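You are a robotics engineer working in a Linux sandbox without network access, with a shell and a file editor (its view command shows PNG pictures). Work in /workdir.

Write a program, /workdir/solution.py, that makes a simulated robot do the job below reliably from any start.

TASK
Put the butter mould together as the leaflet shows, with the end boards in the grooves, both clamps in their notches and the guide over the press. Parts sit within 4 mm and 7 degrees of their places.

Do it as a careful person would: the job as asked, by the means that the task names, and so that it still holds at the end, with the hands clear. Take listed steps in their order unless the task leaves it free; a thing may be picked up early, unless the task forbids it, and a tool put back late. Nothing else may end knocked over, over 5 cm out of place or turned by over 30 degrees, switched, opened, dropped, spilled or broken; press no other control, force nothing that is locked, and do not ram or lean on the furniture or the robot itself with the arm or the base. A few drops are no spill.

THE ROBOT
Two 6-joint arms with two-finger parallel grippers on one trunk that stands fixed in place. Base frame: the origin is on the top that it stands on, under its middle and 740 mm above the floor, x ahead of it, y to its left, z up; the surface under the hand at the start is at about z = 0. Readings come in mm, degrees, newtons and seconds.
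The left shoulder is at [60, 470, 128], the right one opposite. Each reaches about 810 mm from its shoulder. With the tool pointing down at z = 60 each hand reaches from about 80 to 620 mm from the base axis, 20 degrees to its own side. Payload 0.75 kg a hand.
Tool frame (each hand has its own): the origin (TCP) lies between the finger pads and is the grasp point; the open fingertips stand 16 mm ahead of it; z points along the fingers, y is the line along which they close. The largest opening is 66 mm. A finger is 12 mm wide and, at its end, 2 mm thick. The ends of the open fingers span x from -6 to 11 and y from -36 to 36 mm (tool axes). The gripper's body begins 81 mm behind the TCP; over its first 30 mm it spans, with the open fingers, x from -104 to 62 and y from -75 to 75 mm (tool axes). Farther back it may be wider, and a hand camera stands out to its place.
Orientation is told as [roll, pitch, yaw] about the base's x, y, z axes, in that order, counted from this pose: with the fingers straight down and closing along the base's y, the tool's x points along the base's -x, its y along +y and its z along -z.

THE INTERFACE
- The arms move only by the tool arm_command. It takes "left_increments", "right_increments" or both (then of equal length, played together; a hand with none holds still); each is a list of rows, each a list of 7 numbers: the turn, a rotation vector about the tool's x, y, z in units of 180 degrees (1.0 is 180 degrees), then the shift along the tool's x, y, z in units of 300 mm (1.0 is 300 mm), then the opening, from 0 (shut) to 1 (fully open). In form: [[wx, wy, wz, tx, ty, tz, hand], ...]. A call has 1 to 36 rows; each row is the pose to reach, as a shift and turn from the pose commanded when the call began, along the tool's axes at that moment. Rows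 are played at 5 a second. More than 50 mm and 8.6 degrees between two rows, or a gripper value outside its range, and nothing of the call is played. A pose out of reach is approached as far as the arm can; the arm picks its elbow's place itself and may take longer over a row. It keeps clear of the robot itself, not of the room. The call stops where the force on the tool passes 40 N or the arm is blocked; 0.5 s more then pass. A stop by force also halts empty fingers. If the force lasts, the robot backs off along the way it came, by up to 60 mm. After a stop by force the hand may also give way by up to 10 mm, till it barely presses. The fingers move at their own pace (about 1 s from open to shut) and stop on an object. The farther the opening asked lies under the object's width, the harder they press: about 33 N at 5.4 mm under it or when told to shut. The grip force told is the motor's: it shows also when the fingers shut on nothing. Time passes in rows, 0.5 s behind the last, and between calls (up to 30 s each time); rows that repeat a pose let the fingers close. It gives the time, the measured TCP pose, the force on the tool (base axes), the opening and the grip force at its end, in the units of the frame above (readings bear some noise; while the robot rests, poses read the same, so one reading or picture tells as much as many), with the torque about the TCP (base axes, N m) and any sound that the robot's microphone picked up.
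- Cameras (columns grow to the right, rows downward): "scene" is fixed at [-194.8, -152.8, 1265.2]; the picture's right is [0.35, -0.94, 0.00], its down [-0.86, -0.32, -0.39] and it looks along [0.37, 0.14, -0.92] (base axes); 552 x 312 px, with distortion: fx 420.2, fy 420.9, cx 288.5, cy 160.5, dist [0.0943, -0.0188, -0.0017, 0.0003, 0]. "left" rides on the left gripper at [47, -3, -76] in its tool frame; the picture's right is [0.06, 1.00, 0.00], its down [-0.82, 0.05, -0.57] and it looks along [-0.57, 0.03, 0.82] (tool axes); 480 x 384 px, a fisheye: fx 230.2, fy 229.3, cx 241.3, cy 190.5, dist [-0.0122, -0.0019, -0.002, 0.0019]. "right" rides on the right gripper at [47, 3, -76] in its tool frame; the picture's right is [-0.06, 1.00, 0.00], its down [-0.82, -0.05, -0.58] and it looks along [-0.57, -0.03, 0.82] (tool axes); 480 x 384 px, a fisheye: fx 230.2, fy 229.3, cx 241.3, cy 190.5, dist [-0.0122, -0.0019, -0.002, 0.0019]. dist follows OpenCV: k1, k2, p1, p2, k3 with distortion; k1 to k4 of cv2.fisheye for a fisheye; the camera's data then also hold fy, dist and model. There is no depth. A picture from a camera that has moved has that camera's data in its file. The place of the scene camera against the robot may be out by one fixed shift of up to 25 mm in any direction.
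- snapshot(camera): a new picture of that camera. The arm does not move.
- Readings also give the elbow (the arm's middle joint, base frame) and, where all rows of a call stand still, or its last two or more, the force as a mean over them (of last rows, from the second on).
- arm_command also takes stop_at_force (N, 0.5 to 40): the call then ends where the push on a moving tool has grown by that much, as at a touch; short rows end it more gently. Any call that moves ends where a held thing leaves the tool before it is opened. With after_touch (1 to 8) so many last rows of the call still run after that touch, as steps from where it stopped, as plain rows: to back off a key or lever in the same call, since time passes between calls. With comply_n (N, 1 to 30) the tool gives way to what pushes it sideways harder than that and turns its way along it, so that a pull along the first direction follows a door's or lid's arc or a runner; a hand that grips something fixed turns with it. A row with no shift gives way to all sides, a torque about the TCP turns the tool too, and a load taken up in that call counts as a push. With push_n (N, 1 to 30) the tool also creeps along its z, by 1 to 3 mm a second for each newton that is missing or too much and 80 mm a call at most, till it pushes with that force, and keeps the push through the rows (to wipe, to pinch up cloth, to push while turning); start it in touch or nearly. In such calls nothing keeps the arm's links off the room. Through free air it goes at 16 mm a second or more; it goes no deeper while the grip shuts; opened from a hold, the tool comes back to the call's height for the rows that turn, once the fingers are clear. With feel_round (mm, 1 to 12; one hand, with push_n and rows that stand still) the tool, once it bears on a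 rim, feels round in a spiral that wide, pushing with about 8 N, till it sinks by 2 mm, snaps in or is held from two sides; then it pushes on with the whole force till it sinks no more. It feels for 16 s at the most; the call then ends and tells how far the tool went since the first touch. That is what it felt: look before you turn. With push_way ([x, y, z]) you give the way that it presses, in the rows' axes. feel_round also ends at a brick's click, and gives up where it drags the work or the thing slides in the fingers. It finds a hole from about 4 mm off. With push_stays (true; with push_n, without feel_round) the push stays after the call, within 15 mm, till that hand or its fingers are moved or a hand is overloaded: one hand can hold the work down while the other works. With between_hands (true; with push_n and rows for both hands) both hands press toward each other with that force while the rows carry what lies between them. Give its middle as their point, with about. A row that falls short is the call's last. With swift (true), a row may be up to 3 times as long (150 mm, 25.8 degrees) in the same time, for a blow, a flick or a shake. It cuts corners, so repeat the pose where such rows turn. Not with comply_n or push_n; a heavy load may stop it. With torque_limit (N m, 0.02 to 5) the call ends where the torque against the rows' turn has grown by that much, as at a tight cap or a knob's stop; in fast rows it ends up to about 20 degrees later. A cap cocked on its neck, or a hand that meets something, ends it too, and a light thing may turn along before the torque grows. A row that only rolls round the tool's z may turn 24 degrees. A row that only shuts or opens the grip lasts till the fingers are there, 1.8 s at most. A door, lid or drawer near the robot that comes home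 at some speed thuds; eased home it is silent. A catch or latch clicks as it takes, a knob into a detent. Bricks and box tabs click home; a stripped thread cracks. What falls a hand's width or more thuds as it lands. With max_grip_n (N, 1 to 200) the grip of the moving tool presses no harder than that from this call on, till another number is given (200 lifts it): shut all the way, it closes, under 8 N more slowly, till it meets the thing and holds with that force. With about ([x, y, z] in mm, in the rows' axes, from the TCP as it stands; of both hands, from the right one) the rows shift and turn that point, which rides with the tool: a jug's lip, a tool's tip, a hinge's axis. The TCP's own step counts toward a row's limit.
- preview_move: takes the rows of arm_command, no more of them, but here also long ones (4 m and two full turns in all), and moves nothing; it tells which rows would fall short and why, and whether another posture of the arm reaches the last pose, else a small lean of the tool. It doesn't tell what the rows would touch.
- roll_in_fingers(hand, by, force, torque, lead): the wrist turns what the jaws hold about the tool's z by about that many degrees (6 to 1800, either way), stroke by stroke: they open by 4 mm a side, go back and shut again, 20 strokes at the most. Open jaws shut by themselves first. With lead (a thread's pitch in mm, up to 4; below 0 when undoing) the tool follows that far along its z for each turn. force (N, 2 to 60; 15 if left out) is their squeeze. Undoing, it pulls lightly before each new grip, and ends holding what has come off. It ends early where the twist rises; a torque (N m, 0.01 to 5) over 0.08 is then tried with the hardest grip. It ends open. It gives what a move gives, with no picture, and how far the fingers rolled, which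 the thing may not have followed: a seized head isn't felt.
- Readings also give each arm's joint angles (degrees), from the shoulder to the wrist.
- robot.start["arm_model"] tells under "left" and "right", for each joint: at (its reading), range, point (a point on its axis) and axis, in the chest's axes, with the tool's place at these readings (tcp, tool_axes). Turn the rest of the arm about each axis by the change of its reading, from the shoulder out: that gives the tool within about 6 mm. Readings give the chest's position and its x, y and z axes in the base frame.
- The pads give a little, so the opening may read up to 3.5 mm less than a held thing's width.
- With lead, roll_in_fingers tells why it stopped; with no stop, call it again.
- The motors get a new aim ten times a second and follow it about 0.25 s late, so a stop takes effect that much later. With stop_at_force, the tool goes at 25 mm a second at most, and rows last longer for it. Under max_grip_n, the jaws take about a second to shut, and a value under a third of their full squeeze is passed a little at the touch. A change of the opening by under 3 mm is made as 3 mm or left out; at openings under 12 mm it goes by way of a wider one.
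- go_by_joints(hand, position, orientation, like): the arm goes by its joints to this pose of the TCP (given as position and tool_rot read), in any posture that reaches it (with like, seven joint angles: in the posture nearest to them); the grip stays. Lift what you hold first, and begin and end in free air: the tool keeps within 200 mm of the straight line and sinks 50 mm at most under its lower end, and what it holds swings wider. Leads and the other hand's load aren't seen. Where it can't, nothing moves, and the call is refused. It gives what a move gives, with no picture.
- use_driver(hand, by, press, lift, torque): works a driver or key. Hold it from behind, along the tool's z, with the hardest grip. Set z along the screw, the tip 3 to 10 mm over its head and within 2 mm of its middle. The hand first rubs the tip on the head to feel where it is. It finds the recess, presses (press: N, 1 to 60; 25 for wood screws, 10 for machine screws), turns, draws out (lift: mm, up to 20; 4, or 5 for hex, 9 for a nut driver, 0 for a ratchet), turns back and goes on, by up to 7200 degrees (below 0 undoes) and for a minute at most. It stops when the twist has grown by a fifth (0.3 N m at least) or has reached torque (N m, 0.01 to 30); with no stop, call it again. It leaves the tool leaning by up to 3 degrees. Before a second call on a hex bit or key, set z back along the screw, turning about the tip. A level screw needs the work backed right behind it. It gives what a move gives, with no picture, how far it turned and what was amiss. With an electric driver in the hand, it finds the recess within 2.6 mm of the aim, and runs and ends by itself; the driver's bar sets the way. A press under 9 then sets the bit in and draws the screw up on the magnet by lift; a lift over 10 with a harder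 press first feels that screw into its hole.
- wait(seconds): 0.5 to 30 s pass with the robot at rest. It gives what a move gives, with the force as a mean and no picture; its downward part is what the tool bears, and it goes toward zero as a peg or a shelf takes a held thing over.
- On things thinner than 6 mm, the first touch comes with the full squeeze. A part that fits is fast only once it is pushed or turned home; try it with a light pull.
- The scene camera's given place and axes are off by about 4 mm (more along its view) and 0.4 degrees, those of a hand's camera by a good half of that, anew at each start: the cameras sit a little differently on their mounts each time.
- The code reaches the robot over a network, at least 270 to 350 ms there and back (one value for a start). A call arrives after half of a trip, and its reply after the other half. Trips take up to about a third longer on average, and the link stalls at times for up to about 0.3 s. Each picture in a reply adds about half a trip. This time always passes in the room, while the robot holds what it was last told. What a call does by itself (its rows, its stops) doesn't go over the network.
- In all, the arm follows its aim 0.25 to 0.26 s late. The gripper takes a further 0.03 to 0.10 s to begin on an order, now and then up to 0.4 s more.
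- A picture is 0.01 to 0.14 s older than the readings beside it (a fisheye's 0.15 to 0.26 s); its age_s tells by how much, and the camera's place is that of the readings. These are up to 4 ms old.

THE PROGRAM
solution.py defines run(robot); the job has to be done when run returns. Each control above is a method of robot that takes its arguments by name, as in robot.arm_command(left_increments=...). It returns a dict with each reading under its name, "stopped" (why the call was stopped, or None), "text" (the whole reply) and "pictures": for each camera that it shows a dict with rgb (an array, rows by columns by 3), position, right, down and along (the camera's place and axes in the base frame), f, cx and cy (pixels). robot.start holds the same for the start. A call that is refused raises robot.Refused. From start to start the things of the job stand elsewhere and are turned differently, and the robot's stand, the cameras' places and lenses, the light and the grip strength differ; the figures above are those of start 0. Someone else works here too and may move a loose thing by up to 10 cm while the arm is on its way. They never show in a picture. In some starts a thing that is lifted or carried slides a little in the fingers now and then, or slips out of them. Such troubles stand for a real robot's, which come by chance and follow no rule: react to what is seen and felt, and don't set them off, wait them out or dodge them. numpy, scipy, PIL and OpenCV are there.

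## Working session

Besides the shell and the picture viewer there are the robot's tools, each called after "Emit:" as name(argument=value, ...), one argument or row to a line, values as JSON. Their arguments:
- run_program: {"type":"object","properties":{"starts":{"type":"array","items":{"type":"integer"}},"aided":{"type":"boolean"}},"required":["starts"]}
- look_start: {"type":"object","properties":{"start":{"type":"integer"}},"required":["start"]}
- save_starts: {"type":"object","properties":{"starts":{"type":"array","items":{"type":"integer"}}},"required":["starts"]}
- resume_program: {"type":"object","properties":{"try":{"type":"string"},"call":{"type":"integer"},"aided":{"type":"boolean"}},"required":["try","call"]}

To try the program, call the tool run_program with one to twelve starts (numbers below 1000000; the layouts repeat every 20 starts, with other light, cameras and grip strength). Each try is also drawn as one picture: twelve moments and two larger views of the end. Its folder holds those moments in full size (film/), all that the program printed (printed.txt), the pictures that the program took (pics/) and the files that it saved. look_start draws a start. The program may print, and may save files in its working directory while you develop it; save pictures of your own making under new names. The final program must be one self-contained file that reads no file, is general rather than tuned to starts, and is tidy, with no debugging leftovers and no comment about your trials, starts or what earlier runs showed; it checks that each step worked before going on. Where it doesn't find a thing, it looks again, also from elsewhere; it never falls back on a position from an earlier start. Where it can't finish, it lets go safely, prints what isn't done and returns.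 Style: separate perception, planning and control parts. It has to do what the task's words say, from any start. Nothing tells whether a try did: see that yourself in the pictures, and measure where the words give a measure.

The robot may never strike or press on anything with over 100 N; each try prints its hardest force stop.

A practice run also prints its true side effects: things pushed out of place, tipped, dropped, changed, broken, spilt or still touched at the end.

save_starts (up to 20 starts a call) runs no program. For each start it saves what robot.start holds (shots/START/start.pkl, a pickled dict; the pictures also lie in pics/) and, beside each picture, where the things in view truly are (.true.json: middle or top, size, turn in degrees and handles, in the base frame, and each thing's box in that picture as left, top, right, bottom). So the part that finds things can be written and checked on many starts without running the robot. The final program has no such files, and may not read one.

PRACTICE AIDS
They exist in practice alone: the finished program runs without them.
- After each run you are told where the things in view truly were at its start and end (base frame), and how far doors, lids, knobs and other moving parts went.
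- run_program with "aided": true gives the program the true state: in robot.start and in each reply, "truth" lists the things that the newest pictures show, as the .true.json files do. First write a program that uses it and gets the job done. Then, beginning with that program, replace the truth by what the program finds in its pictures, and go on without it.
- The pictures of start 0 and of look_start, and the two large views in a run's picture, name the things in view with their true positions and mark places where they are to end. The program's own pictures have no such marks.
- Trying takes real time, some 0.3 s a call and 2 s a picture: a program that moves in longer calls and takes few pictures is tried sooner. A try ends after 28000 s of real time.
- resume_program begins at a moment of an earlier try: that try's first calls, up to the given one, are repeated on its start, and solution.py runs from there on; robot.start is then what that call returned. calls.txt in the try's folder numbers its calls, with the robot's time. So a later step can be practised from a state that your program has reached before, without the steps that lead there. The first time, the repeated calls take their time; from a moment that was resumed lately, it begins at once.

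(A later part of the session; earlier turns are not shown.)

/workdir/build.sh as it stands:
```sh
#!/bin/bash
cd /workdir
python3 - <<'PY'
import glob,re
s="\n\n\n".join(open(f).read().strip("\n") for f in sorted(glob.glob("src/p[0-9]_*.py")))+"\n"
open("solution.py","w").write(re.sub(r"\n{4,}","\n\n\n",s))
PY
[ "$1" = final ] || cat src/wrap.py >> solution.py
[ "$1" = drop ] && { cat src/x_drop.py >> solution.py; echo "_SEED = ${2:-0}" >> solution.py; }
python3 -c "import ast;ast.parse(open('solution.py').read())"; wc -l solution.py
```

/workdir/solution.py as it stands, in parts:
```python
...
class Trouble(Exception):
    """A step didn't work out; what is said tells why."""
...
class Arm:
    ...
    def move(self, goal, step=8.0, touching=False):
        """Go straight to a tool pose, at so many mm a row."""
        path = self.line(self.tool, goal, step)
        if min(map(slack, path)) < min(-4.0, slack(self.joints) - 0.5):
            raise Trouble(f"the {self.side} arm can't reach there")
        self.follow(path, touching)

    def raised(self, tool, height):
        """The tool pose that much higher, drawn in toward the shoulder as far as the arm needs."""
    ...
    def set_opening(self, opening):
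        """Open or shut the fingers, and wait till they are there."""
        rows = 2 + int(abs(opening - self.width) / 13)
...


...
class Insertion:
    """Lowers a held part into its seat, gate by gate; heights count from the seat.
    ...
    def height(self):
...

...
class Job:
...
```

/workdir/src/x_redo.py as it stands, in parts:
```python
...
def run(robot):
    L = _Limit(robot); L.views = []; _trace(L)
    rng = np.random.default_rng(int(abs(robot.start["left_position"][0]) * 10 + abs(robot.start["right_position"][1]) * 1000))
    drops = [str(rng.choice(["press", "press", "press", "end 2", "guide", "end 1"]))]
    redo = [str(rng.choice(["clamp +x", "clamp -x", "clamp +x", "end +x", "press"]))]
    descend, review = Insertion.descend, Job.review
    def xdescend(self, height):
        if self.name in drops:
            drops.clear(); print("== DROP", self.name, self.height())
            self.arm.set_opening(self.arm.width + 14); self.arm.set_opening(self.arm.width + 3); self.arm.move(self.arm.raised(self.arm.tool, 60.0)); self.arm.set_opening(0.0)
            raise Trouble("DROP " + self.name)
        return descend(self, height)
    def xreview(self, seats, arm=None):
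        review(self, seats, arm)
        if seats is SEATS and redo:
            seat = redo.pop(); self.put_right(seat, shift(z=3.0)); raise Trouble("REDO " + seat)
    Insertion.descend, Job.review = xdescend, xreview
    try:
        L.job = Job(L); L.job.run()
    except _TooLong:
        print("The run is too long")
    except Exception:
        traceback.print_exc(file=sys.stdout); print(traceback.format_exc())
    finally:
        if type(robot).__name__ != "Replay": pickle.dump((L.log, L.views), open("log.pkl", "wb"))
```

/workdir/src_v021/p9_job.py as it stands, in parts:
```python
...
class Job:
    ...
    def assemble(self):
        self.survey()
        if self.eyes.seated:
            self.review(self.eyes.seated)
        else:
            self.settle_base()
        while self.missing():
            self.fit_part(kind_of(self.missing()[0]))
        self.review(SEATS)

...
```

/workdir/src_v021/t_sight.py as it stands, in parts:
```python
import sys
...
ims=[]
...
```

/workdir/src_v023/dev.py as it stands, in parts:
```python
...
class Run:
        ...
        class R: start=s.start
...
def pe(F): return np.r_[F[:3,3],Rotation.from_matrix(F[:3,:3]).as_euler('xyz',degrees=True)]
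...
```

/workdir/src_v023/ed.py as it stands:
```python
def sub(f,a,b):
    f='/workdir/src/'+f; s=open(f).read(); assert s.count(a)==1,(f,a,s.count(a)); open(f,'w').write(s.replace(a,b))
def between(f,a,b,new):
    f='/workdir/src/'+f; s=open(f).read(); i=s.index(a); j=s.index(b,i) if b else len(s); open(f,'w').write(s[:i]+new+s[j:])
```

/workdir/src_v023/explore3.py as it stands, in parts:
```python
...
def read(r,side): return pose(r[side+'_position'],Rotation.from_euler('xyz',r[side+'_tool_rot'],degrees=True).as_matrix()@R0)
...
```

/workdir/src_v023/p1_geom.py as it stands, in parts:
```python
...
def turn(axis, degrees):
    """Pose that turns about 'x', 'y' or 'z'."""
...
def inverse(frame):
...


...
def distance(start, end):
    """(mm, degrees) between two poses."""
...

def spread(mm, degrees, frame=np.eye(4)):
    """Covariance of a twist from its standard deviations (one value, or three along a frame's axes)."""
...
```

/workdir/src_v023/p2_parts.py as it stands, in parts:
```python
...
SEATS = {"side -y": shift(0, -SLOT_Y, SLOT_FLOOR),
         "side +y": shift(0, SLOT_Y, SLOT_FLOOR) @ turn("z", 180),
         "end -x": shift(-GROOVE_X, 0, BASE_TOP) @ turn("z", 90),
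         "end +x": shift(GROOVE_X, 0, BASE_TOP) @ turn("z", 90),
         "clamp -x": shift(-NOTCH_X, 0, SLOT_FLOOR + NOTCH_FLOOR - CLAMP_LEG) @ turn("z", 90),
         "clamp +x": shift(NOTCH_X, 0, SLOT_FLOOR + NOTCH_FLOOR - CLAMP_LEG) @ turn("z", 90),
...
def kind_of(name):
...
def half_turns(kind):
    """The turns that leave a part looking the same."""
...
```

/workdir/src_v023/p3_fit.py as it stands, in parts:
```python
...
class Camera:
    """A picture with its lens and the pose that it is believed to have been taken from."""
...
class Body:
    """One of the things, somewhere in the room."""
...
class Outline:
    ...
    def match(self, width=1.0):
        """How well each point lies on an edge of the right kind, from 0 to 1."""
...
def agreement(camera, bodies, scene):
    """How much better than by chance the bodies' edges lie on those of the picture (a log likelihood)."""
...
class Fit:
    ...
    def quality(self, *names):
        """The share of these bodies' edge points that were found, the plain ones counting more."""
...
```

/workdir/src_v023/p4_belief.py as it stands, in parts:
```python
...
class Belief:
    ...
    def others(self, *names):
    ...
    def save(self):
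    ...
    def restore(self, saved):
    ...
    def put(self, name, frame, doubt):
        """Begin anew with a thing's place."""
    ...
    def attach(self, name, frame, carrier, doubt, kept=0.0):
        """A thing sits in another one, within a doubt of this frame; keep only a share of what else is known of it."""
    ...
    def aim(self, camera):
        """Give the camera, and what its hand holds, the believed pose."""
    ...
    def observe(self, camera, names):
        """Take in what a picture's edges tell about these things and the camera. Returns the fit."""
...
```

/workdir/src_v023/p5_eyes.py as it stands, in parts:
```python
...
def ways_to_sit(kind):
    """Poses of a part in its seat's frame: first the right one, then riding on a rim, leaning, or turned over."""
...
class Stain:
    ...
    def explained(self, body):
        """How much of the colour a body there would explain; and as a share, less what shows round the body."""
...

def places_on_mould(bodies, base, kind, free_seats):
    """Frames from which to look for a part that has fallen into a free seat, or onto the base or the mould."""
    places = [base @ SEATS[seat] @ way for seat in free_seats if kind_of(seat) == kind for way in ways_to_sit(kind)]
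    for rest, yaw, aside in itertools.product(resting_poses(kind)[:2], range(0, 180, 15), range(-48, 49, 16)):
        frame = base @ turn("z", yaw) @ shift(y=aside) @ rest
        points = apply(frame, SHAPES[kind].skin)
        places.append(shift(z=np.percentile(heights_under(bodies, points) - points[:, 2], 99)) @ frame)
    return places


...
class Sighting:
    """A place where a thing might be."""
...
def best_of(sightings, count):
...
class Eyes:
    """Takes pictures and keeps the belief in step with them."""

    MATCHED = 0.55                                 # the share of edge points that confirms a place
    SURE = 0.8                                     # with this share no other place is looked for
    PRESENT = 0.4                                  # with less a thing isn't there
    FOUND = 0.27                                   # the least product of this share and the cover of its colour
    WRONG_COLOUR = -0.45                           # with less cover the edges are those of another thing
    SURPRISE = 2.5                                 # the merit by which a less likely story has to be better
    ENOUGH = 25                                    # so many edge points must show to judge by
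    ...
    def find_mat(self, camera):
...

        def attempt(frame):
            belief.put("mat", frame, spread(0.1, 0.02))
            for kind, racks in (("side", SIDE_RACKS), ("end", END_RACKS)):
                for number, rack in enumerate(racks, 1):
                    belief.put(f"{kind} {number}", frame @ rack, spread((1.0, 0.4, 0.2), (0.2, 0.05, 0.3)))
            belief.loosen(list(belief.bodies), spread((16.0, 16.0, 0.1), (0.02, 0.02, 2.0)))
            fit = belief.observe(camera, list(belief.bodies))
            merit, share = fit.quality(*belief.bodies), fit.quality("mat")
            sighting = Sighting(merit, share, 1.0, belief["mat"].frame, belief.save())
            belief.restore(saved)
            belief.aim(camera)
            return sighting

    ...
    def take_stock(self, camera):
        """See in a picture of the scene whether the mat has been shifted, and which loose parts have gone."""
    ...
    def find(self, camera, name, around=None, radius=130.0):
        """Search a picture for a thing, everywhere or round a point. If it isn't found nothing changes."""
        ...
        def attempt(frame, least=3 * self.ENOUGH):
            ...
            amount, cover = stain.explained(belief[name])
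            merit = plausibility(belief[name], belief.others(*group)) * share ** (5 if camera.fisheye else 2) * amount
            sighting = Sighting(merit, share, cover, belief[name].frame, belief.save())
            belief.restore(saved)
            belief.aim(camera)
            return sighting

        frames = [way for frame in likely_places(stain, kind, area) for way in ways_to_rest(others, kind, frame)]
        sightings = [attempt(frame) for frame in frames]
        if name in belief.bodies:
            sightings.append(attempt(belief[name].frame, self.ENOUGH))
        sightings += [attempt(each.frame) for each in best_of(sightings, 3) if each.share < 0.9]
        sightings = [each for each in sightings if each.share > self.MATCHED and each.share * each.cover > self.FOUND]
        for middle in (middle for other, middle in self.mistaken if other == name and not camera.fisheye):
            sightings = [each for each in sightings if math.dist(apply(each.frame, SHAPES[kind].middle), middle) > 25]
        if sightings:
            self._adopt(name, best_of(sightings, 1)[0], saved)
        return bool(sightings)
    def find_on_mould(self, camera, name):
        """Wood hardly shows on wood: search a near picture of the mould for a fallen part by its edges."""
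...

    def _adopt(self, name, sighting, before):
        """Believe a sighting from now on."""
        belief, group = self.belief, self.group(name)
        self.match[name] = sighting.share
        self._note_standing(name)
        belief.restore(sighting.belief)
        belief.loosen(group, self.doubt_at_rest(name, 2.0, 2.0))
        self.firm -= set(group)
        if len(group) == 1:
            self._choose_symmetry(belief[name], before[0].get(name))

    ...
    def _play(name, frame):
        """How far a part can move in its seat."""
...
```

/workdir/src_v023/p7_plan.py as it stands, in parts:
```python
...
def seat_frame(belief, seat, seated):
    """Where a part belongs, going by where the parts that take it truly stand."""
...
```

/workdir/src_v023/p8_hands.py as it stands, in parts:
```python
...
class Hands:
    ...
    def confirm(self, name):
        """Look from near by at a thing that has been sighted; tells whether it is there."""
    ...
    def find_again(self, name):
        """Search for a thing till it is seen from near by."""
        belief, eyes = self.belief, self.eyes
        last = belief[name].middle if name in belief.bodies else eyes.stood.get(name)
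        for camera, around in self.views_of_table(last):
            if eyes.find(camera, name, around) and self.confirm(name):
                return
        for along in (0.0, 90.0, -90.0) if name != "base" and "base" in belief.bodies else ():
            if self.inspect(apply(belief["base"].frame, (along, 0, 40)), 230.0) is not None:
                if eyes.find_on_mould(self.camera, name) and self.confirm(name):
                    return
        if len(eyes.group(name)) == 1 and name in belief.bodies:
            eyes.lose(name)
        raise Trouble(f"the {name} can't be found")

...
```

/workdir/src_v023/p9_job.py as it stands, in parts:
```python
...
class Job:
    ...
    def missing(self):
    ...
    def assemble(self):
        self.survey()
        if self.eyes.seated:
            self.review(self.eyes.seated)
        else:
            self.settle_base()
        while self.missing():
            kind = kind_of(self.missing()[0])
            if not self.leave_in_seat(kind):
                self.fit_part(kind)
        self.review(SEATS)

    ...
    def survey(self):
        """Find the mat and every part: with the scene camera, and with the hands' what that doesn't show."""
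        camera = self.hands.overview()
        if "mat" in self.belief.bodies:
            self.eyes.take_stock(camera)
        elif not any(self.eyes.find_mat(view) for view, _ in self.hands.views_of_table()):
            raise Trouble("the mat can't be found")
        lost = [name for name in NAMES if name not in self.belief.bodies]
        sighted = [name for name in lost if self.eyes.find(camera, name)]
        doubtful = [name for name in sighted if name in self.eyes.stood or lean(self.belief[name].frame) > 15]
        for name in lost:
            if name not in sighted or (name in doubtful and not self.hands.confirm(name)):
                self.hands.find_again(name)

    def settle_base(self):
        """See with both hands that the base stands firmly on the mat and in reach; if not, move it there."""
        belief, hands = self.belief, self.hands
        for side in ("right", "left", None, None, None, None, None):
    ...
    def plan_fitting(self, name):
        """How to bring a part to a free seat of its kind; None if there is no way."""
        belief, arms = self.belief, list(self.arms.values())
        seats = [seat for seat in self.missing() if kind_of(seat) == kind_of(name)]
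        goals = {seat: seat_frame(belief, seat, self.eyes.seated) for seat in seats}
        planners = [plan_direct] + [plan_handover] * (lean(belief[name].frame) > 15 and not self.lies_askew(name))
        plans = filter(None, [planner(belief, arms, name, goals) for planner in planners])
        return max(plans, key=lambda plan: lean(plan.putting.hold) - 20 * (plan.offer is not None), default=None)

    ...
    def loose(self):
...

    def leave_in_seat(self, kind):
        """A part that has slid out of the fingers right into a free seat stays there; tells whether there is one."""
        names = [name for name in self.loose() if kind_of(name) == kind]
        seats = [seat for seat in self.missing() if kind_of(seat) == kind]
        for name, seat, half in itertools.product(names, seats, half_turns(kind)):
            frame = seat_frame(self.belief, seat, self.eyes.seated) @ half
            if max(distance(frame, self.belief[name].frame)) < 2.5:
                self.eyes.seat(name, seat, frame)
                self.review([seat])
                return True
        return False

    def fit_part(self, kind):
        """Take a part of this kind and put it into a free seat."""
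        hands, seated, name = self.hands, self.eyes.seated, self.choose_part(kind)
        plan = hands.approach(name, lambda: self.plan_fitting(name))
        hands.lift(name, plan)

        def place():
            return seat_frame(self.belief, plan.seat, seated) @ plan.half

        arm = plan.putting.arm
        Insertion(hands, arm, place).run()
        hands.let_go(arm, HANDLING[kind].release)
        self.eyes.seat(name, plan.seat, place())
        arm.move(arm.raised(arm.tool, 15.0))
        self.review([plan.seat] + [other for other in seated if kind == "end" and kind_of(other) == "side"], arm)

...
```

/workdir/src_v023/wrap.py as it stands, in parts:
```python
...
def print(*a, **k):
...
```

```bash
cd /workdir && sed -n '/== DROP/,$p' runs/023_start131/trace.txt | grep -v "^    #" | cut -c1-130 | head -48
```

```text
== DROP press 59.26643115178163
Setback: DROP press
== find press scene #288 False 1s 
== find_again ['press']
== find press scene #289 False 1s 
  #291 v80 t736 r 0.8s d[0.6 0.8 1.2]  
== find press right #291 False 1s 
  #293 v81 t743 r 0.5s d[-0.   0.  -1.1]  
== find press right #293 False 2s 
  #295 v82 t748 r 0.5s d[-0.1 -0.2  0.7]  
== find press right #295 False 2s 
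  #298 v83 t758 l 0.2s d[ 0.1 -0.9  0.1]  
== find press left #298 False 0s 
  #300 v84 t762 l 0.3s d[-0.4  0.3  0.3]  
== find press left #300 False 1s 
  #303 v85 t772 r 0.4s d[ 0.3  0.7 -0.3]  
== find press right #303 False 1s 
  #305 v86 t777 r 0.6s d[-0.1 -0.6  0.2]  
== find press right #305 False 1s 
  #307 v87 t781 r 0.4s d[-0.1 -0.   0.2]  
  #309 v88 t797 r 0.5s d[-0.2  0.1 -0. ]  
  #311 v89 t815 r 0.5s d[ 0.1 -0.  -0.2]  
Setback: the press can't be found
== find press scene #313 False 1s 
== find_again ['press']
== find press scene #314 False 1s 
  #316 v90 t839 r 0.7s d[-0.1 -0.4  1.1]  
== find press right #316 False 1s 
  #318 v91 t846 r 0.4s d[ 0.5  0.1 -1.2]  
== find press right #318 False 1s 
  #320 v92 t851 r 0.4s d[-0.  -0.2  0.1]  
== find press right #320 False 2s 
  #323 v93 t861 l 0.2s d[ 0.4 -0.2 -0. ]  
== find press left #323 False 0s 
  #325 v94 t865 l 0.3s d[-0.3  0.2 -0. ]  
== find press left #325 False 1s 
  #328 v95 t875 r 0.4s d[ 0.2  0.5 -0.2]  
== find press right #328 False 1s 
  #330 v96 t879 r 0.7s d[-0.4 -0.6  0.6]  
== find press right #330 False 1s 
  #332 v97 t883 r 0.6s d[0.3 0.  0.1]  
  #334 v98 t903 r 0.4s d[-0.1  0.3 -0.1]  
  #336 v99 t918 r 0.5s d[-0.1 -0.3 -0.2]  
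Setback: the press can't be found
== find press scene #338 False 1s 
== find_again ['press']
== find press scene #339 False 1s 
  #341 v100 t940 r 0.6s d[-0.2 -0.1  0.7]  
```

```bash
cd /workdir && python3 - <<'PY'
exec(open('src/ed.py').read())
between('p9_job.py','    def leave_in_seat(self','    def fit_part(self','')
sub('p9_job.py','''            kind = kind_of(self.missing()[0])
            if not self.leave_in_seat(kind):
                self.fit_part(kind)
''','''            self.fit_part(kind_of(self.missing()[0]))
''')
sub('p9_job.py','''                self.hands.find_again(name)

    def settle_base''','''                self.hands.find_again(name)
        for name in self.loose():
            self.eyes.lies_in_seat(name)

    def settle_base''')
sub('p8_hands.py','''                if eyes.find_on_mould(self.camera, name) and self.confirm(name):''','''                if eyes.find_on_mould(self.camera, name) and (eyes.lies_in_seat(name) or self.confirm(name)):''')
between('p5_eyes.py','''        def attempt(frame):
            belief.put(name, frame, spread((4.0, 4.0, 2.0)''','    def _adopt','''        def attempt(frame, doubt=spread((4.0, 4.0, 2.0), (3.0, 3.0, 5.0))):
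            belief.attach(name, frame, "base", doubt)
            share = belief.observe(camera, [name]).quality(name)
            merit = agreement(camera, [belief[part] for part in (name, *mould)], belief.others()) - bare
            sighting = Sighting(merit, share, stain.explained(belief[name])[1], belief[name].frame, belief.save())
            belief.restore(saved)
            belief.aim(camera)
            return sighting

        seats = list(self.free_seats(kind).values())
        frames = places_on_mould(others, belief["base"].frame, kind, seats)
        sightings = [attempt(frame) for frame in frames if stain.explained(Body(name, frame))[1] > -0.35]
        for count in (8, 4, 2):
            best = best_of([each for each in sightings if each.cover > -0.15], count)
            sightings += [attempt(each.frame @ turn("z", angle)) for each in best for angle in (0, 180)]
        sightings = [each for each in sightings if each.merit > 15 and each.share > self.MATCHED and each.cover > -0.15]
        sightings += [each for each in (attempt(seat, self._play(name, seat)) for seat in seats) if each.merit > 8]
        if sightings:
            self._adopt(name, best_of(sightings, 1)[0], saved)
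        return bool(sightings)

    def free_seats(self, kind):
        """The seats for this kind of part that are still free, with their frames."""
        seats = [seat for seat in SEATS if kind_of(seat) == kind and seat not in self.seated]
        return {seat: self.belief["base"].frame @ SEATS[seat] for seat in seats}

    def lies_in_seat(self, name):
        """Whether a loose part has slid right into a free seat; if so, it counts as seated."""
        for (seat, frame), half in itertools.product(self.free_seats(kind_of(name)).items(), half_turns(kind_of(name))):
            if max(distance(frame @ half, self.belief[name].frame)) < 3.0:
                self.seat(name, seat, frame @ half)
                return True
        return False

''')
sub('p5_eyes.py','''def places_on_mould(bodies, base, kind, free_seats):
    """Frames from which to look for a part that has fallen into a free seat, or onto the base or the mould."""
    places = [base @ SEATS[seat] @ way for seat in free_seats if kind_of(seat) == kind for way in ways_to_sit(kind)]
''','''def places_on_mould(bodies, base, kind, seats):
    """Frames from which to look for a part that has fallen into one of these seats, or onto the base or the mould."""
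    places = [seat @ way for seat in seats for way in ways_to_sit(kind)]
''')
sub('p9_job.py','''        seats = [seat for seat in self.missing() if kind_of(seat) == kind_of(name)]
        goals = {seat: seat_frame(belief, seat, self.eyes.seated) for seat in seats}
''','''        goals = {seat: seat_frame(belief, seat, self.eyes.seated) for seat in self.eyes.free_seats(kind_of(name))}
''')
PY
cat > src/t_mould.py <<'EOF'
import sys
exec(open('src/dev.py').read())
for arg in sys.argv[1:]:
    path,name,vs=arg.split(':'); R=Run(path); E,B=R.E,R.B
    for v in map(int,vs.split(',')):
        cam=R.cam(v); E.seated=dict(R.views[v][3][2]); t=time.time()
        r=E.find_on_mould(cam,name)
        print(arg,v,r,(pe(inverse(B['base'].frame)@B[name].frame),E.lies_in_seat(name)) if r else '','%.0fs'%(time.time()-t),flush=True)
EOF
export OMP_NUM_THREADS=1; sed -n '/== DROP/,$p' runs/023_start136/trace.txt | grep -B4 -m1 "can't be found" | cut -c1-60; grep -n "^  #" runs/023_start136/trace.txt | tail -3 | cut -c1-50; python3 src/t_mould.py 023_start131:press:87,88,89
```

```text
  #299 v88 t735 l 0.6s d[0.1 0.1 0.7]  
    #300 l n20 at[318.1 449.3 239.4] miss[-1.9 -0.7  1.4][-0
    #301 r n22 at[191.7 -30.1 200.3] miss[-1.7  0.5 -4.7][-1
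  #302 v89 t774 r 0.4s d[-0.4  0.8  0.3]  
Setback: the press can't be found
486:  #377 v117 t1155 r 0.6s d[ 0.2 -0.6  0.2]  
489:  #380 v118 t1176 l 0.4s d[ 0.2 -0.1  0.6]  
492:  #383 v119 t1210 r 0.5s d[-0.1  0.6 -0. ]  
023_start131:press:87,88,89 87 True (array([ 0.51,  1.63, 24.24,  0.68, -0.19, -0.42]), True) 17s
023_start131:press:87,88,89 88 True (array([ 0.3 ,  1.6 , 24.06,  0.51, -0.33, -0.32]), True) 14s
023_start131:press:87,88,89 89 True (array([ 0.27,  1.58, 23.95,  0.97,  0.39, -0.45]), True) 10s
```

```bash
cd /workdir && sed -n '/== DROP/,$p' runs/023_start127/trace.txt | grep -v "^    #" | cut -c1-120 | grep -v "^  #.*\]  *$" | head -60; echo; grep -v "^    #" runs/023_start124/trace.txt | grep -A14 "^Setback: the left" | cut -c1-130 | head -50
```

```text
== DROP press 57.325737621017666
Setback: DROP press
== find press scene #284 False 1s 
== find_again ['press']
== find press scene #285 False 1s 
== find press right #287 False 1s 
== find press right #289 False 1s 
== find press right #291 False 1s 
== find press left #294 False 1s 
== find press left #296 False 1s 
== find press right #299 False 2s 
  #301 v87 t729 r 2.5s d[-0.5 -0.3 -0.4] BASE 
== find press right #301 False 1s 
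  #303 v88 t735 r 2.5s d[-0.   0.1  0.1] BASE 
  #306 v89 t761 l 2.6s d[ 0.3 -0.6  0.1] BASE 
== confirm ['press']
  #309 v90 t793 r 1.0s d[-0.2 -0.1  0.2]   |press <0.74> [-1.3 -0.3  0.9] 1.6/0
== find press right #309 False 1s 
  #311 v91 t797 r 0.9s d[ 0.1 -0.4 -0.4]   |base <0.88> [-0.4 -0.6  0.1] 0.1/0
end 1: examined q0.93 margin 6
end 2: examined q1.00 margin 11
clamp 1: examined q0.72 margin -0
clamp 2: examined q0.92 margin 10
  #314 v92 t809 l 1.0s d[0.5 0.2 0.1]   |base <0.87> [-0.2 -0.7  0.2] 0.1/0
clamp 1: examined q0.85 margin 4
== fit_part ['press']
  #317 v93 t822 r 1.0s d[-0.6  0.2  0.5] PRESS  |press <0.52> [-1.1 -0.4  1. ] 1.6/0
== find press right #317 False 2s 
== find_again ['press']
== find press right #317 False 2s 
== find press scene #319 False 1s 
== find press right #321 False 1s 
== find press right #323 False 2s 
== find press right #325 False 1s 
== find press left #328 False 1s 
== find press left #330 False 1s 
== find press right #333 False 2s 
== find press right #335 False 2s 
  #343 v103 t935 r 1.7s d[-0.2  0.8 -0.3] PRESS 
== confirm ['press']
  #345 v104 t968 r 0.8s d[-0.2  0.4  0.4]   |press <0.75> [-2.9 -0.4  1.2] 3.6/0
== find press right #345 False 1s 
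  #347 v105 t973 r 2.1s d[ 0.1 -0.6  0.2] BASE PRESS  |press <0.52> [-3.  -0.5  1.2] 3.6/0
== find press right #347 False 1s 
== find_again ['press']
== find press right #347 False 1s 
== find press scene #349 False 1s 
== find press right #351 False 1s 
== find press right #353 False 2s 
== find press right #355 False 1s 
== find press left #358 False 1s 
== find press left #360 False 1s 
== find press right #363 False 2s 
== find press right #365 False 2s 
== confirm ['press']
  #375 v116 t1118 r 0.9s d[-0.   0.1  0.2]   |press <0.77> [-1.6 -0.4  2. ] 1.6/0
== find press right #375 False 0s 
  #377 v117 t1123 r 0.7s d[-0.1 -0.   0.2] PRESS  |press <0.50> [-1.6 -0.5  2. ] 1.6/0
== find press right #377 False 1s 
== find_again ['press']

Setback: the left arm was stopped: stopped in row 6 (left hand): the held thing left the tool; the commanded pose is now the measu
  #23 v4 t82 r 0.7s d[ 0.1 -0.7  0. ]   |base <0.96> [-0.6  1.6  1.5] 2.5/2
  #26 v5 t94 l 0.7s d[-0.5 -0.3 -0.8]   |base <0.91> [-0.3  1.1  1.1] 2.1/2
== move_base []
  #28 v6 t100 l 1.2s d[-0.   0.2  0.5] SIDE1  |base <0.81> [-0.3  1.2  0.8] 2.0/2
== shift_base []
== take ['base']
  #30 v7 t103 l 0.8s d[ 0.4 -0.   0.2] SIDE1  |base <0.87> [-0.2  1.1  0.9] 1.9/2
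  #43 v8 t133 l 0.8s d[-0.1 -1.  -0.3]   |base <0.89> [0.2 0.9 0.3] 0.6/1
== move_base []
  #45 v9 t139 l 1.9s d[-1.3 -1.3  0.8] SIDE1  |base <0.75> [-0.5  0.5  0.5] 0.6/1
== find base left #45 True 3s q0.74 [-83.5  25.5  23.2] lean 1 [-0.5  0.5  0.5] 0.7/1
== shift_base []
== take ['base']
  #47 v10 t146 l 1.8s d[0.3 0.  0. ] SIDE1  |base <0.79> [-0.4  0.6  0.3] 0.5/1
--
Setback: the left arm was stopped: stopped in row 8 (left hand): the held thing left the tool; the commanded pose is now the measu
== find guide scene #370 True 7s q0.93 [-80.6  23.5 137.6] lean 18 [-6.6  0.5 35.7] 18.0/0
== confirm ['guide']
  #372 v104 t895 l 3.1s d[-0.2 -0.4  0.3] PRESS GUIDE  |guide <0.37> [-6.6  0.4 35.7] 18.0/0
== find guide left #372 True 6s q0.66 [-67.4   3.6  64.3] lean 10 [  6.6 -19.3 -37.6] 9.5/0
  #374 v105 t906 l 1.9s d[ 0.1  0.2 -0.3] GUIDE PRESS  |base <0.80> [-0.2  0.3 -0.1] 0.2/0
end 1: examined q0.84 margin 3
end 2: examined q0.99 margin 13
clamp 1: examined q0.83 margin 5
clamp 2: examined q0.91 margin 9
press: examined q0.52 margin 8
== fit_part ['guide']
  #376 v106 t939 l 2.1s d[0.7 0.4 0.7] PRESS  |guide <0.61> [ -5.  -12.  -26.3] 26.7/0
== find guide left #376 True 6s q0.61 [-79.   11.1  75.7] lean 27 [ -5.  -11.9 -26.2] 27.0/0
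  #378 v107 t964 l 2.3s d[1.2 0.8 0.6] CLAMP2 PRESS GUIDE  |guide <0.36> [ -5.  -11.9 -26.2] 27.0/0
```

```bash
cd /workdir && grep -v "^    #" runs/023_start124/trace.txt | sed -n '/== DROP/,$p' | cut -c1-140 | grep -v examined | head -60
```

```text
== DROP guide 6.066849758811657
Setback: DROP guide
== find guide scene #346 True 7s q0.97 [-77.   24.7 120.2] lean 7 [-3.   1.8 18.3] 7.1/0
== confirm ['guide']
  #348 v98 t826 l 2.0s d[ 0.  -0.2  0.4] PRESS  |guide <0.81> [ 0.7  0.6 -0.2] 1.6/0
== find guide left #348 True 5s q0.82 [-73.1  23.2 100.9] lean 2 [ 0.9  0.2 -1. ] 1.6/0
  #350 v99 t835 l 1.1s d[-0.   0.  -0.1]   |base <0.88> [-0.   0.2 -0.1] 0.2/0
  #352 v100 t839 l 1.0s d[-0.1 -0.  -0.1]   |base <0.86> [ 0.1  0.3 -0.2] 0.2/0
  #354 v101 t843 l 1.6s d[-0.1  0.1 -0. ]   |base <0.86> [ 0.   0.3 -0.2] 0.2/0
== put_right ['end +x']
== set_aside ['guide']
  #356 v102 t850 l 1.5s d[-0.1  0.4  0.1]   |guide <0.82> [ 0.6  0.5 -0.3] 0.7/0
== take ['guide']
  #358 v103 t854 l 1.3s d[0.2 0.1 0.3]   |guide <0.82> [ 0.4  0.7 -0.1] 0.4/0
   TEXT time: 868.5 | left_position: [263.1, 34.9, 153.6] | left_tool_rot: [3.4, -0.7, -104.9] | left_wrist_force: [0.5, 1.2, -0.2] | left_m
Setback: the left arm was stopped: stopped in row 8 (left hand): the held thing left the tool; the commanded pose is now the measured one
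== find guide scene #370 True 7s q0.93 [-80.6  23.5 137.6] lean 18 [-6.6  0.5 35.7] 18.0/0
== confirm ['guide']
  #372 v104 t895 l 3.1s d[-0.2 -0.4  0.3] PRESS GUIDE  |guide <0.37> [-6.6  0.4 35.7] 18.0/0
== find guide left #372 True 6s q0.66 [-67.4   3.6  64.3] lean 10 [  6.6 -19.3 -37.6] 9.5/0
  #374 v105 t906 l 1.9s d[ 0.1  0.2 -0.3] GUIDE PRESS  |base <0.80> [-0.2  0.3 -0.1] 0.2/0
== fit_part ['guide']
  #376 v106 t939 l 2.1s d[0.7 0.4 0.7] PRESS  |guide <0.61> [ -5.  -12.  -26.3] 26.7/0
== find guide left #376 True 6s q0.61 [-79.   11.1  75.7] lean 27 [ -5.  -11.9 -26.2] 27.0/0
  #378 v107 t964 l 2.3s d[1.2 0.8 0.6] CLAMP2 PRESS GUIDE  |guide <0.36> [ -5.  -11.9 -26.2] 27.0/0
== find guide left #378 False 3s 
== find_again ['guide']
== find guide left #378 False 3s 
== find guide scene #380 True 8s q0.96 [-78.9  26.4 133.5] lean 9 [-4.9  3.4 31.6] 9.1/0
== confirm ['guide']
  #382 v108 t994 l 2.2s d[-0.  -2.  -1.3] PRESS  |guide <0.81> [ 0.8  1.1 -0. ] 1.3/0
== find guide left #382 True 4s q0.82 [-73.2  24.  101.3] lean 1 [ 0.8  1.  -0.5] 1.1/0
  #384 v109 t1004 l 0.7s d[-0.2  0.5 -0. ]   |guide <0.92> [ 0.7  0.7 -0.1] 0.9/0
== take ['guide']
  #386 v110 t1007 l 0.8s d[ 0.   0.1 -0.2]   |guide <0.91> [0.7 0.7 0. ] 0.9/0
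  #391 v111 t1018 l 2.0s d[-0.1 -0.   0.4] PRESS  |guide <0.87> [0.7 0.9 0.4] 0.9/1 hold [-0.4  0.  29.8] [  0.1   0.2 179.6]
  #393 v112 t1022 l 1.3s d[ 0.3 -0.1  0.2]   |base <0.92> [-0.2  0.8  0. ] 0.3/0 |guide <0.86> [1.  0.3 0.2] 0.8/0 hold [-0.4 -0.  29.8] [ -
  #395 v113 t1026 l 1.1s d[ 0.1  0.2 -0. ]   |base <0.90> [-0.2  0.9  0. ] 0.3/0 |guide <0.88> [0.2 0.8 0.4] 0.3/0 hold [-0.4 -0.  29.9] [ -
  #398 v114 t1031 l 1.0s d[ 0.   0.1 -0.1] PRESS  |base <0.88> [-0.2  0.9  0. ] 0.3/0 |guide <0.85> [0.7 0.3 0.9] 0.2/0 hold [-0.4 -0.  29.9
   -- line_up (35.0,)  None off [-0.1  0.5 36.9] ends [-0.1  0.4 36.9] [-0.1  0.6 37. ]
   -- sink (30.0,)  True off [-1.2 -0.2 29.5] ends [-1.2 -0.  29.7] [-1.2 -0.4 29.2]
  #402 v115 t1038 l 1.3s d[-0.   0.2  0.2] PRESS  |base <0.86> [-0.1  1.   0. ] 0.3/0 |guide <0.82> [1.  0.4 0.7] 0.3/0 hold [-0.4  0.  29.9
   -- pass_gate (35.0,) [0. 0.] True off [-1.1  0.  29.7] ends [-1.   0.2 29.9] [-1.1 -0.1 29.5]
  #404 v116 t1042 l 1.4s d[ 0.   0.1 -0. ] PRESS  |base <0.89> [-0.   1.3 -0. ] 0.4/0 |guide <0.84> [1.2 0.6 0.3] 1.5/1 hold [-0.1 -0.  29.8
  #407 v117 t1047 l 1.0s d[ 0.   0.  -0.1]   |base <0.89> [0.1 1.3 0. ] 0.4/0 |guide <0.91> [0.5 0.6 0.4] 0.1/0 hold [-0.1  0.  29.9] [ -0. 
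  #409 v118 t1050 l 1.3s d[-0.1  0.1  0. ] PRESS  |base <0.90> [0.1 1.3 0. ] 0.4/0 |guide <0.91> [1.2 1.3 0.5] 0.1/0 hold [-0.1  0.  29.9] [
   -- line_up (12.0,)  None off [-0.4  0.6 22.5] ends [-0.4  0.6 22.5] [-0.4  0.5 22.5]
   -- sink (7.0,)  True off [-0.9  0.7  6.1] ends [-0.9  1.   6. ] [-0.9  0.4  6.3]
  #414 v119 t1059 l 1.7s d[-0.   0.3 -0.2]   |base <0.87> [-0.1  1.4  0.1] 0.4/0 |guide <0.80> [0.7 0.9 0. ] 0.7/0 hold [-0.1 -0.  29.8] [ -
   -- pass_gate (12.0,) [0. 0.] True off [-0.8  0.4  6. ] ends [-0.8  0.8  5.9] [-0.8  0.1  6. ]
   -- sink (3.5,)  True off [ 0.4 -0.6  3.1] ends [ 0.4 -0.3  3. ] [ 0.4 -0.8  3.2]
   -- descend (2.5,)  True off [ 0.4 -0.6  3.1] ends [ 0.4 -0.3  3. ] [ 0.4 -0.8  3.2]
  #420 v120 t1070 l 1.3s d[ 0.  -0.4  0.4]   |base <0.91> [0.1 1.2 0.1] 0.4/0
  #422 v121 t1075 l 1.0s d[ 0.3 -0.7 -0.4]   |base <0.91> [-0.   0.6  0. ] 0.3/0
The mould is put together.
```

```bash
cd /workdir && grep -n "^Setback: the left" -B16 runs/023_start124/trace.txt | cut -c1-150 | head -18; for s in 126 132 142 133; do echo "--- $s"; grep -v "^    #" runs/023_start$s/trace.txt | sed -n '/== DROP/,$p' | grep "^==\|Setback" | cut -c1-110 | head -14; done
```

```text
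7-== find guide scene #4 True 5s q0.85 [ 84.8 -22.9  24.9] lean 0 [ 0.7 -0.9 -0.1] 0.0/0
8-    #5 r n21 at[215.8  -3.8 204.7] miss[-0.2  1.7 -8.2][-1.3 -0.5  0.1] F[ -3.2 -11.7  -5.3] w66.0
9-  #6 v0 t33 r 1.3s d[-5.1 -9.6  2.4]   |base <0.94> [ 0.   2.8 -0.1] 2.6/2
10-    #7 r n21 at[ 318.  -449.8  241.9] miss[-2.   0.2  3.9][ 0.9 -0.9 -0.4] F[7.1 1.3 2.6] w66.0
11-    #8 l n18 at[213.7  75.6 205.8] miss[-1.9 -0.6 -5.6][ 1.  -0.6 -0. ] F[-3.7  7.7 -2.6] w66.0
12-  #9 v1 t45 l 1.6s d[ 7.5 -7.5 -2.1]   |base <0.92> [0.4 0.9 0.1] 2.1/2
13-== move_base []
14-    #10 l n13 at[170.5 -13.   87.2] miss[ 1.5 -1.6 -0.2][-0.  -0.2  0. ] F[ 0.5 -1.4  4.5] w66.0
15-  #11 v2 t51 l 1.3s d[0.8 0.7 1.4] SIDE1  |base <0.83> [0.2 1.3 0.5] 2.0/2
16-== shift_base []
17-== take ['base']
18-    #12 l n3 at[169.2 -10.8  65.7] miss[ 0.7 -0.1 -0.1][ 0.2 -0.3  0.2] F[ 0.9 -0.9  3. ] w30.0
19-  #13 v3 t55 l 0.4s d[0.3 0.  0.3]   |base <0.90> [0.6 1.2 0.6] 2.0/2
20-    #14 l n5 at[168.7 -10.6  41.9] miss[-0.1 -0.2  0.3][-0.1 -0.2 -0.1] F[ 0.5 -1.9  3.3] w30.0
21-    #15 opening 0 -> 18.1 f32.7 at[168.2 -10.3  40.7]
22-   TEXT time: 62.7 | left_position: [162.5, -7.8, 58.8] | left_tool_rot: [0.0, -2.7, -36.0] | left_wrist_force: [-0.8, 4.6, -0.9] | left_mean force
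23:Setback: the left arm was stopped: stopped in row 6 (left hand): the held thing left the tool; the commanded pose is now the measured one
--
--- 126
== DROP guide 7.871444051220028
Setback: DROP guide
== find guide scene #331 True 6s q0.95 [-86.8 -15.4 138.9] lean 14 [-7.9  4.5 36.5] 14.2/0
== confirm ['guide']
== find guide right #333 True 5s q0.91 [-78.9 -19.1 101.9] lean 0 [-0.   0.8 -0.4] 0.5/0
== put_right ['press']
== set_aside ['guide']
== take ['guide']
== put_down []
Setback: REDO press
== fit_part ['press']
== find press right #369 False 1s 
== take ['press']
Setback: the press is no longer under the hand
--- 132
== DROP end 2 58.90022585698148
Setback: DROP end 2
== find end 2 scene #199 True 4s q0.83 [-70.5 157.8  43.6] lean 5 [ 25.9  91.2 -25.2] 4.9/0
== confirm ['end 2']
== find end 2 left #201 False 1s 
== fit_part ['end']
== find end 2 left #213 False 1s 
== find_again ['end 2']
== find end 2 left #213 True 3s q0.75 [-96.9  63.6  66.3] lean 5 [ 3.  -3.9 -2.6] 4.6/0
== confirm ['end 2']
== find end 2 left #215 True 4s q0.78 [-100.2   65.5   68.3] lean 5 [-0.4 -2.1 -0.6] 4.6/0
== take ['end 2']
== fit_part ['clamp']
== take ['clamp 2']
--- 142
== DROP press 57.63620636339941
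Setback: DROP press
== find press scene #296 False 1s 
== find_again ['press']
== find press scene #297 False 1s 
== find press right #299 False 4s 
== find press right #301 False 1s 
== find press right #303 False 1s 
== find press left #306 False 1s 
== find press left #308 True 1s q0.64 [ 211.6 -444.8   33.5] lean 123 [ 232.4 -461.8  -51.1] 123.0/0
== confirm ['press']
== find press right #311 False 0s 
== find press right #313 False 0s 
== find press left #316 False 2s 
--- 133
== DROP press 58.21625536723145
Setback: DROP press
== find press scene #276 False 1s 
== find_again ['press']
== find press scene #277 False 1s 
== find press left #279 False 2s 
== find press right #282 False 2s 
== find press right #284 False 1s 
== find press left #287 False 1s 
== find press left #289 False 4s 
== find press left #291 False 2s 
== find press left #293 False 2s 
== confirm ['press']
== find press left #299 False 2s 
```

```bash
cd /workdir && python3 - <<'PY'
exec(open('src/ed.py').read())
sub('p5_eyes.py','''        """The seats for this kind of part that are still free, with their frames."""
        seats = [seat for seat in SEATS if kind_of(seat) == kind and seat not in self.seated]
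        return {seat: self.belief["base"].frame @ SEATS[seat] for seat in seats}
''','''        """The free seats for a kind of part, with their frames, if that kind is the next to go in."""
        free = [seat for seat in SEATS if seat not in self.seated]
        seats = [seat for seat in free if kind_of(seat) == kind == kind_of(free[0])]
        return {seat: self.belief["base"].frame @ SEATS[seat] for seat in seats}
''')
sub('p5_eyes.py','''        sightings = [attempt(frame) for frame in frames]
        if name in belief.bodies:''','''        sightings = [attempt(frame) for frame in (*frames, *self.free_seats(kind).values())]
        if name in belief.bodies:''')
PY
cat > src/t_scene.py <<'EOF'
import sys
exec(open('src/dev.py').read())
for arg in sys.argv[1:]:
    path,name,v,i=arg.split(':'); R=Run(path); E,B=R.E,R.B; v=int(v); i=int(i)
    R.cam(v); E.seated={k:n for k,n in R.views[v][3][2].items() if n!=name}; B.held={}; B.bodies.pop(name,None)
    cam=Camera('scene',R.log[i][2]['pictures']['scene']); B.aim(cam); E.take_stock(cam)
    r=E.find(cam,name); print(arg,r,(E.match[name],pe(inverse(B['base'].frame)@B[name].frame),E.lies_in_seat(name)) if r else '',flush=True)
EOF
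export OMP_NUM_THREADS=1; for a in "126 331" "132 199"; do set -- $a; grep -B30 "scene #$2" runs/023_start$1/trace.txt | grep "^  #" | tail -1 | cut -c1-30; done
(python3 src/t_mould.py 023_start136:press:87,88,89 021_start137:press:70 ; python3 src/t_sight.py 023_start124:guide:104 023_start124:guide:107 | grep -v "^  m") & python3 src/t_scene.py 023_start124:guide:103:370 023_start124:guide:97:346; wait
```

```text
  #321 v93 t767 r 1.4s d[-0.  
  #189 v50 t468 r 1.0s d[ 0.1 
023_start124:guide:103:370 True (np.float64(0.9744782297093568), array([-0.2 , -1.72, 78.98,  5.2 , -0.84, 90.53]), False)
023_start136:press:87,88,89 87 True (array([ 0.28,  0.14, 24.19, -0.34,  0.14, -0.06]), True) 11s
023_start124:guide:97:346 True (np.float64(0.9758792766286344), array([-0.28, -0.37, 78.31,  5.03, -1.71, 89.51]), False)
023_start136:press:87,88,89 88 True (array([ 0.1 ,  0.67, 24.23,  0.5 , -0.17,  0.23]), True) 26s
023_start136:press:87,88,89 89 True (array([-0.43, -0.21, 23.94, -0.28,  0.07, -0.37]), True) 24s
021_start137:press:70 70 False  11s
023_start124:guide:104 [-80.58  23.43 137.59] 18.010314355455098
True [-73.59  24.08 102.13] 2.0925873443484564
023_start124:guide:107 [-78.99  11.1   75.66] 27.01115646861889
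True [-72.44  24.81 101.89] 0.6777347419543568
```

```bash
cd /workdir && python3 - <<'PY'
s=open('src/x_redo.py').read()
a=s.index('    drops = ['); b=s.index('    def xreview')
s=s[:a]+'''    drops = {str(rng.choice(["press", "press", "guide"])): rng.random() < 0.5, str(rng.choice(["side 1", "side 2", "end 1", "end 2", "clamp 1", "clamp 2"])): True}
    redo = [str(rng.choice(["clamp +x", "clamp -x"]))] if rng.random() < 0.3 else []
    descend, review, line_up = Insertion.descend, Job.review, Insertion.line_up
    def drop(self):
        del drops[self.name]; print("== DROP", self.name, self.height())
        self.arm.set_opening(self.arm.width + 14); self.arm.move(self.arm.raised(self.arm.tool, 60.0)); self.arm.set_opening(0.0)
        raise Trouble("DROP " + self.name)
    def xdescend(self, height):
        if self.name in drops: drop(self)
        return descend(self, height)
    def xline_up(self, gate):
        line_up(self, gate)
        if drops.get(self.name): drop(self)
    Insertion.line_up = xline_up
'''+s[b:]
open('src/x_redo.py','w').write(s)
PY
./build.sh && cat src/x_redo.py >> solution.py && python3 -c "import ast;ast.parse(open('solution.py').read())" && rm -rf src_v023 && cp -r src src_v024
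```

```text
2792 solution.py
```

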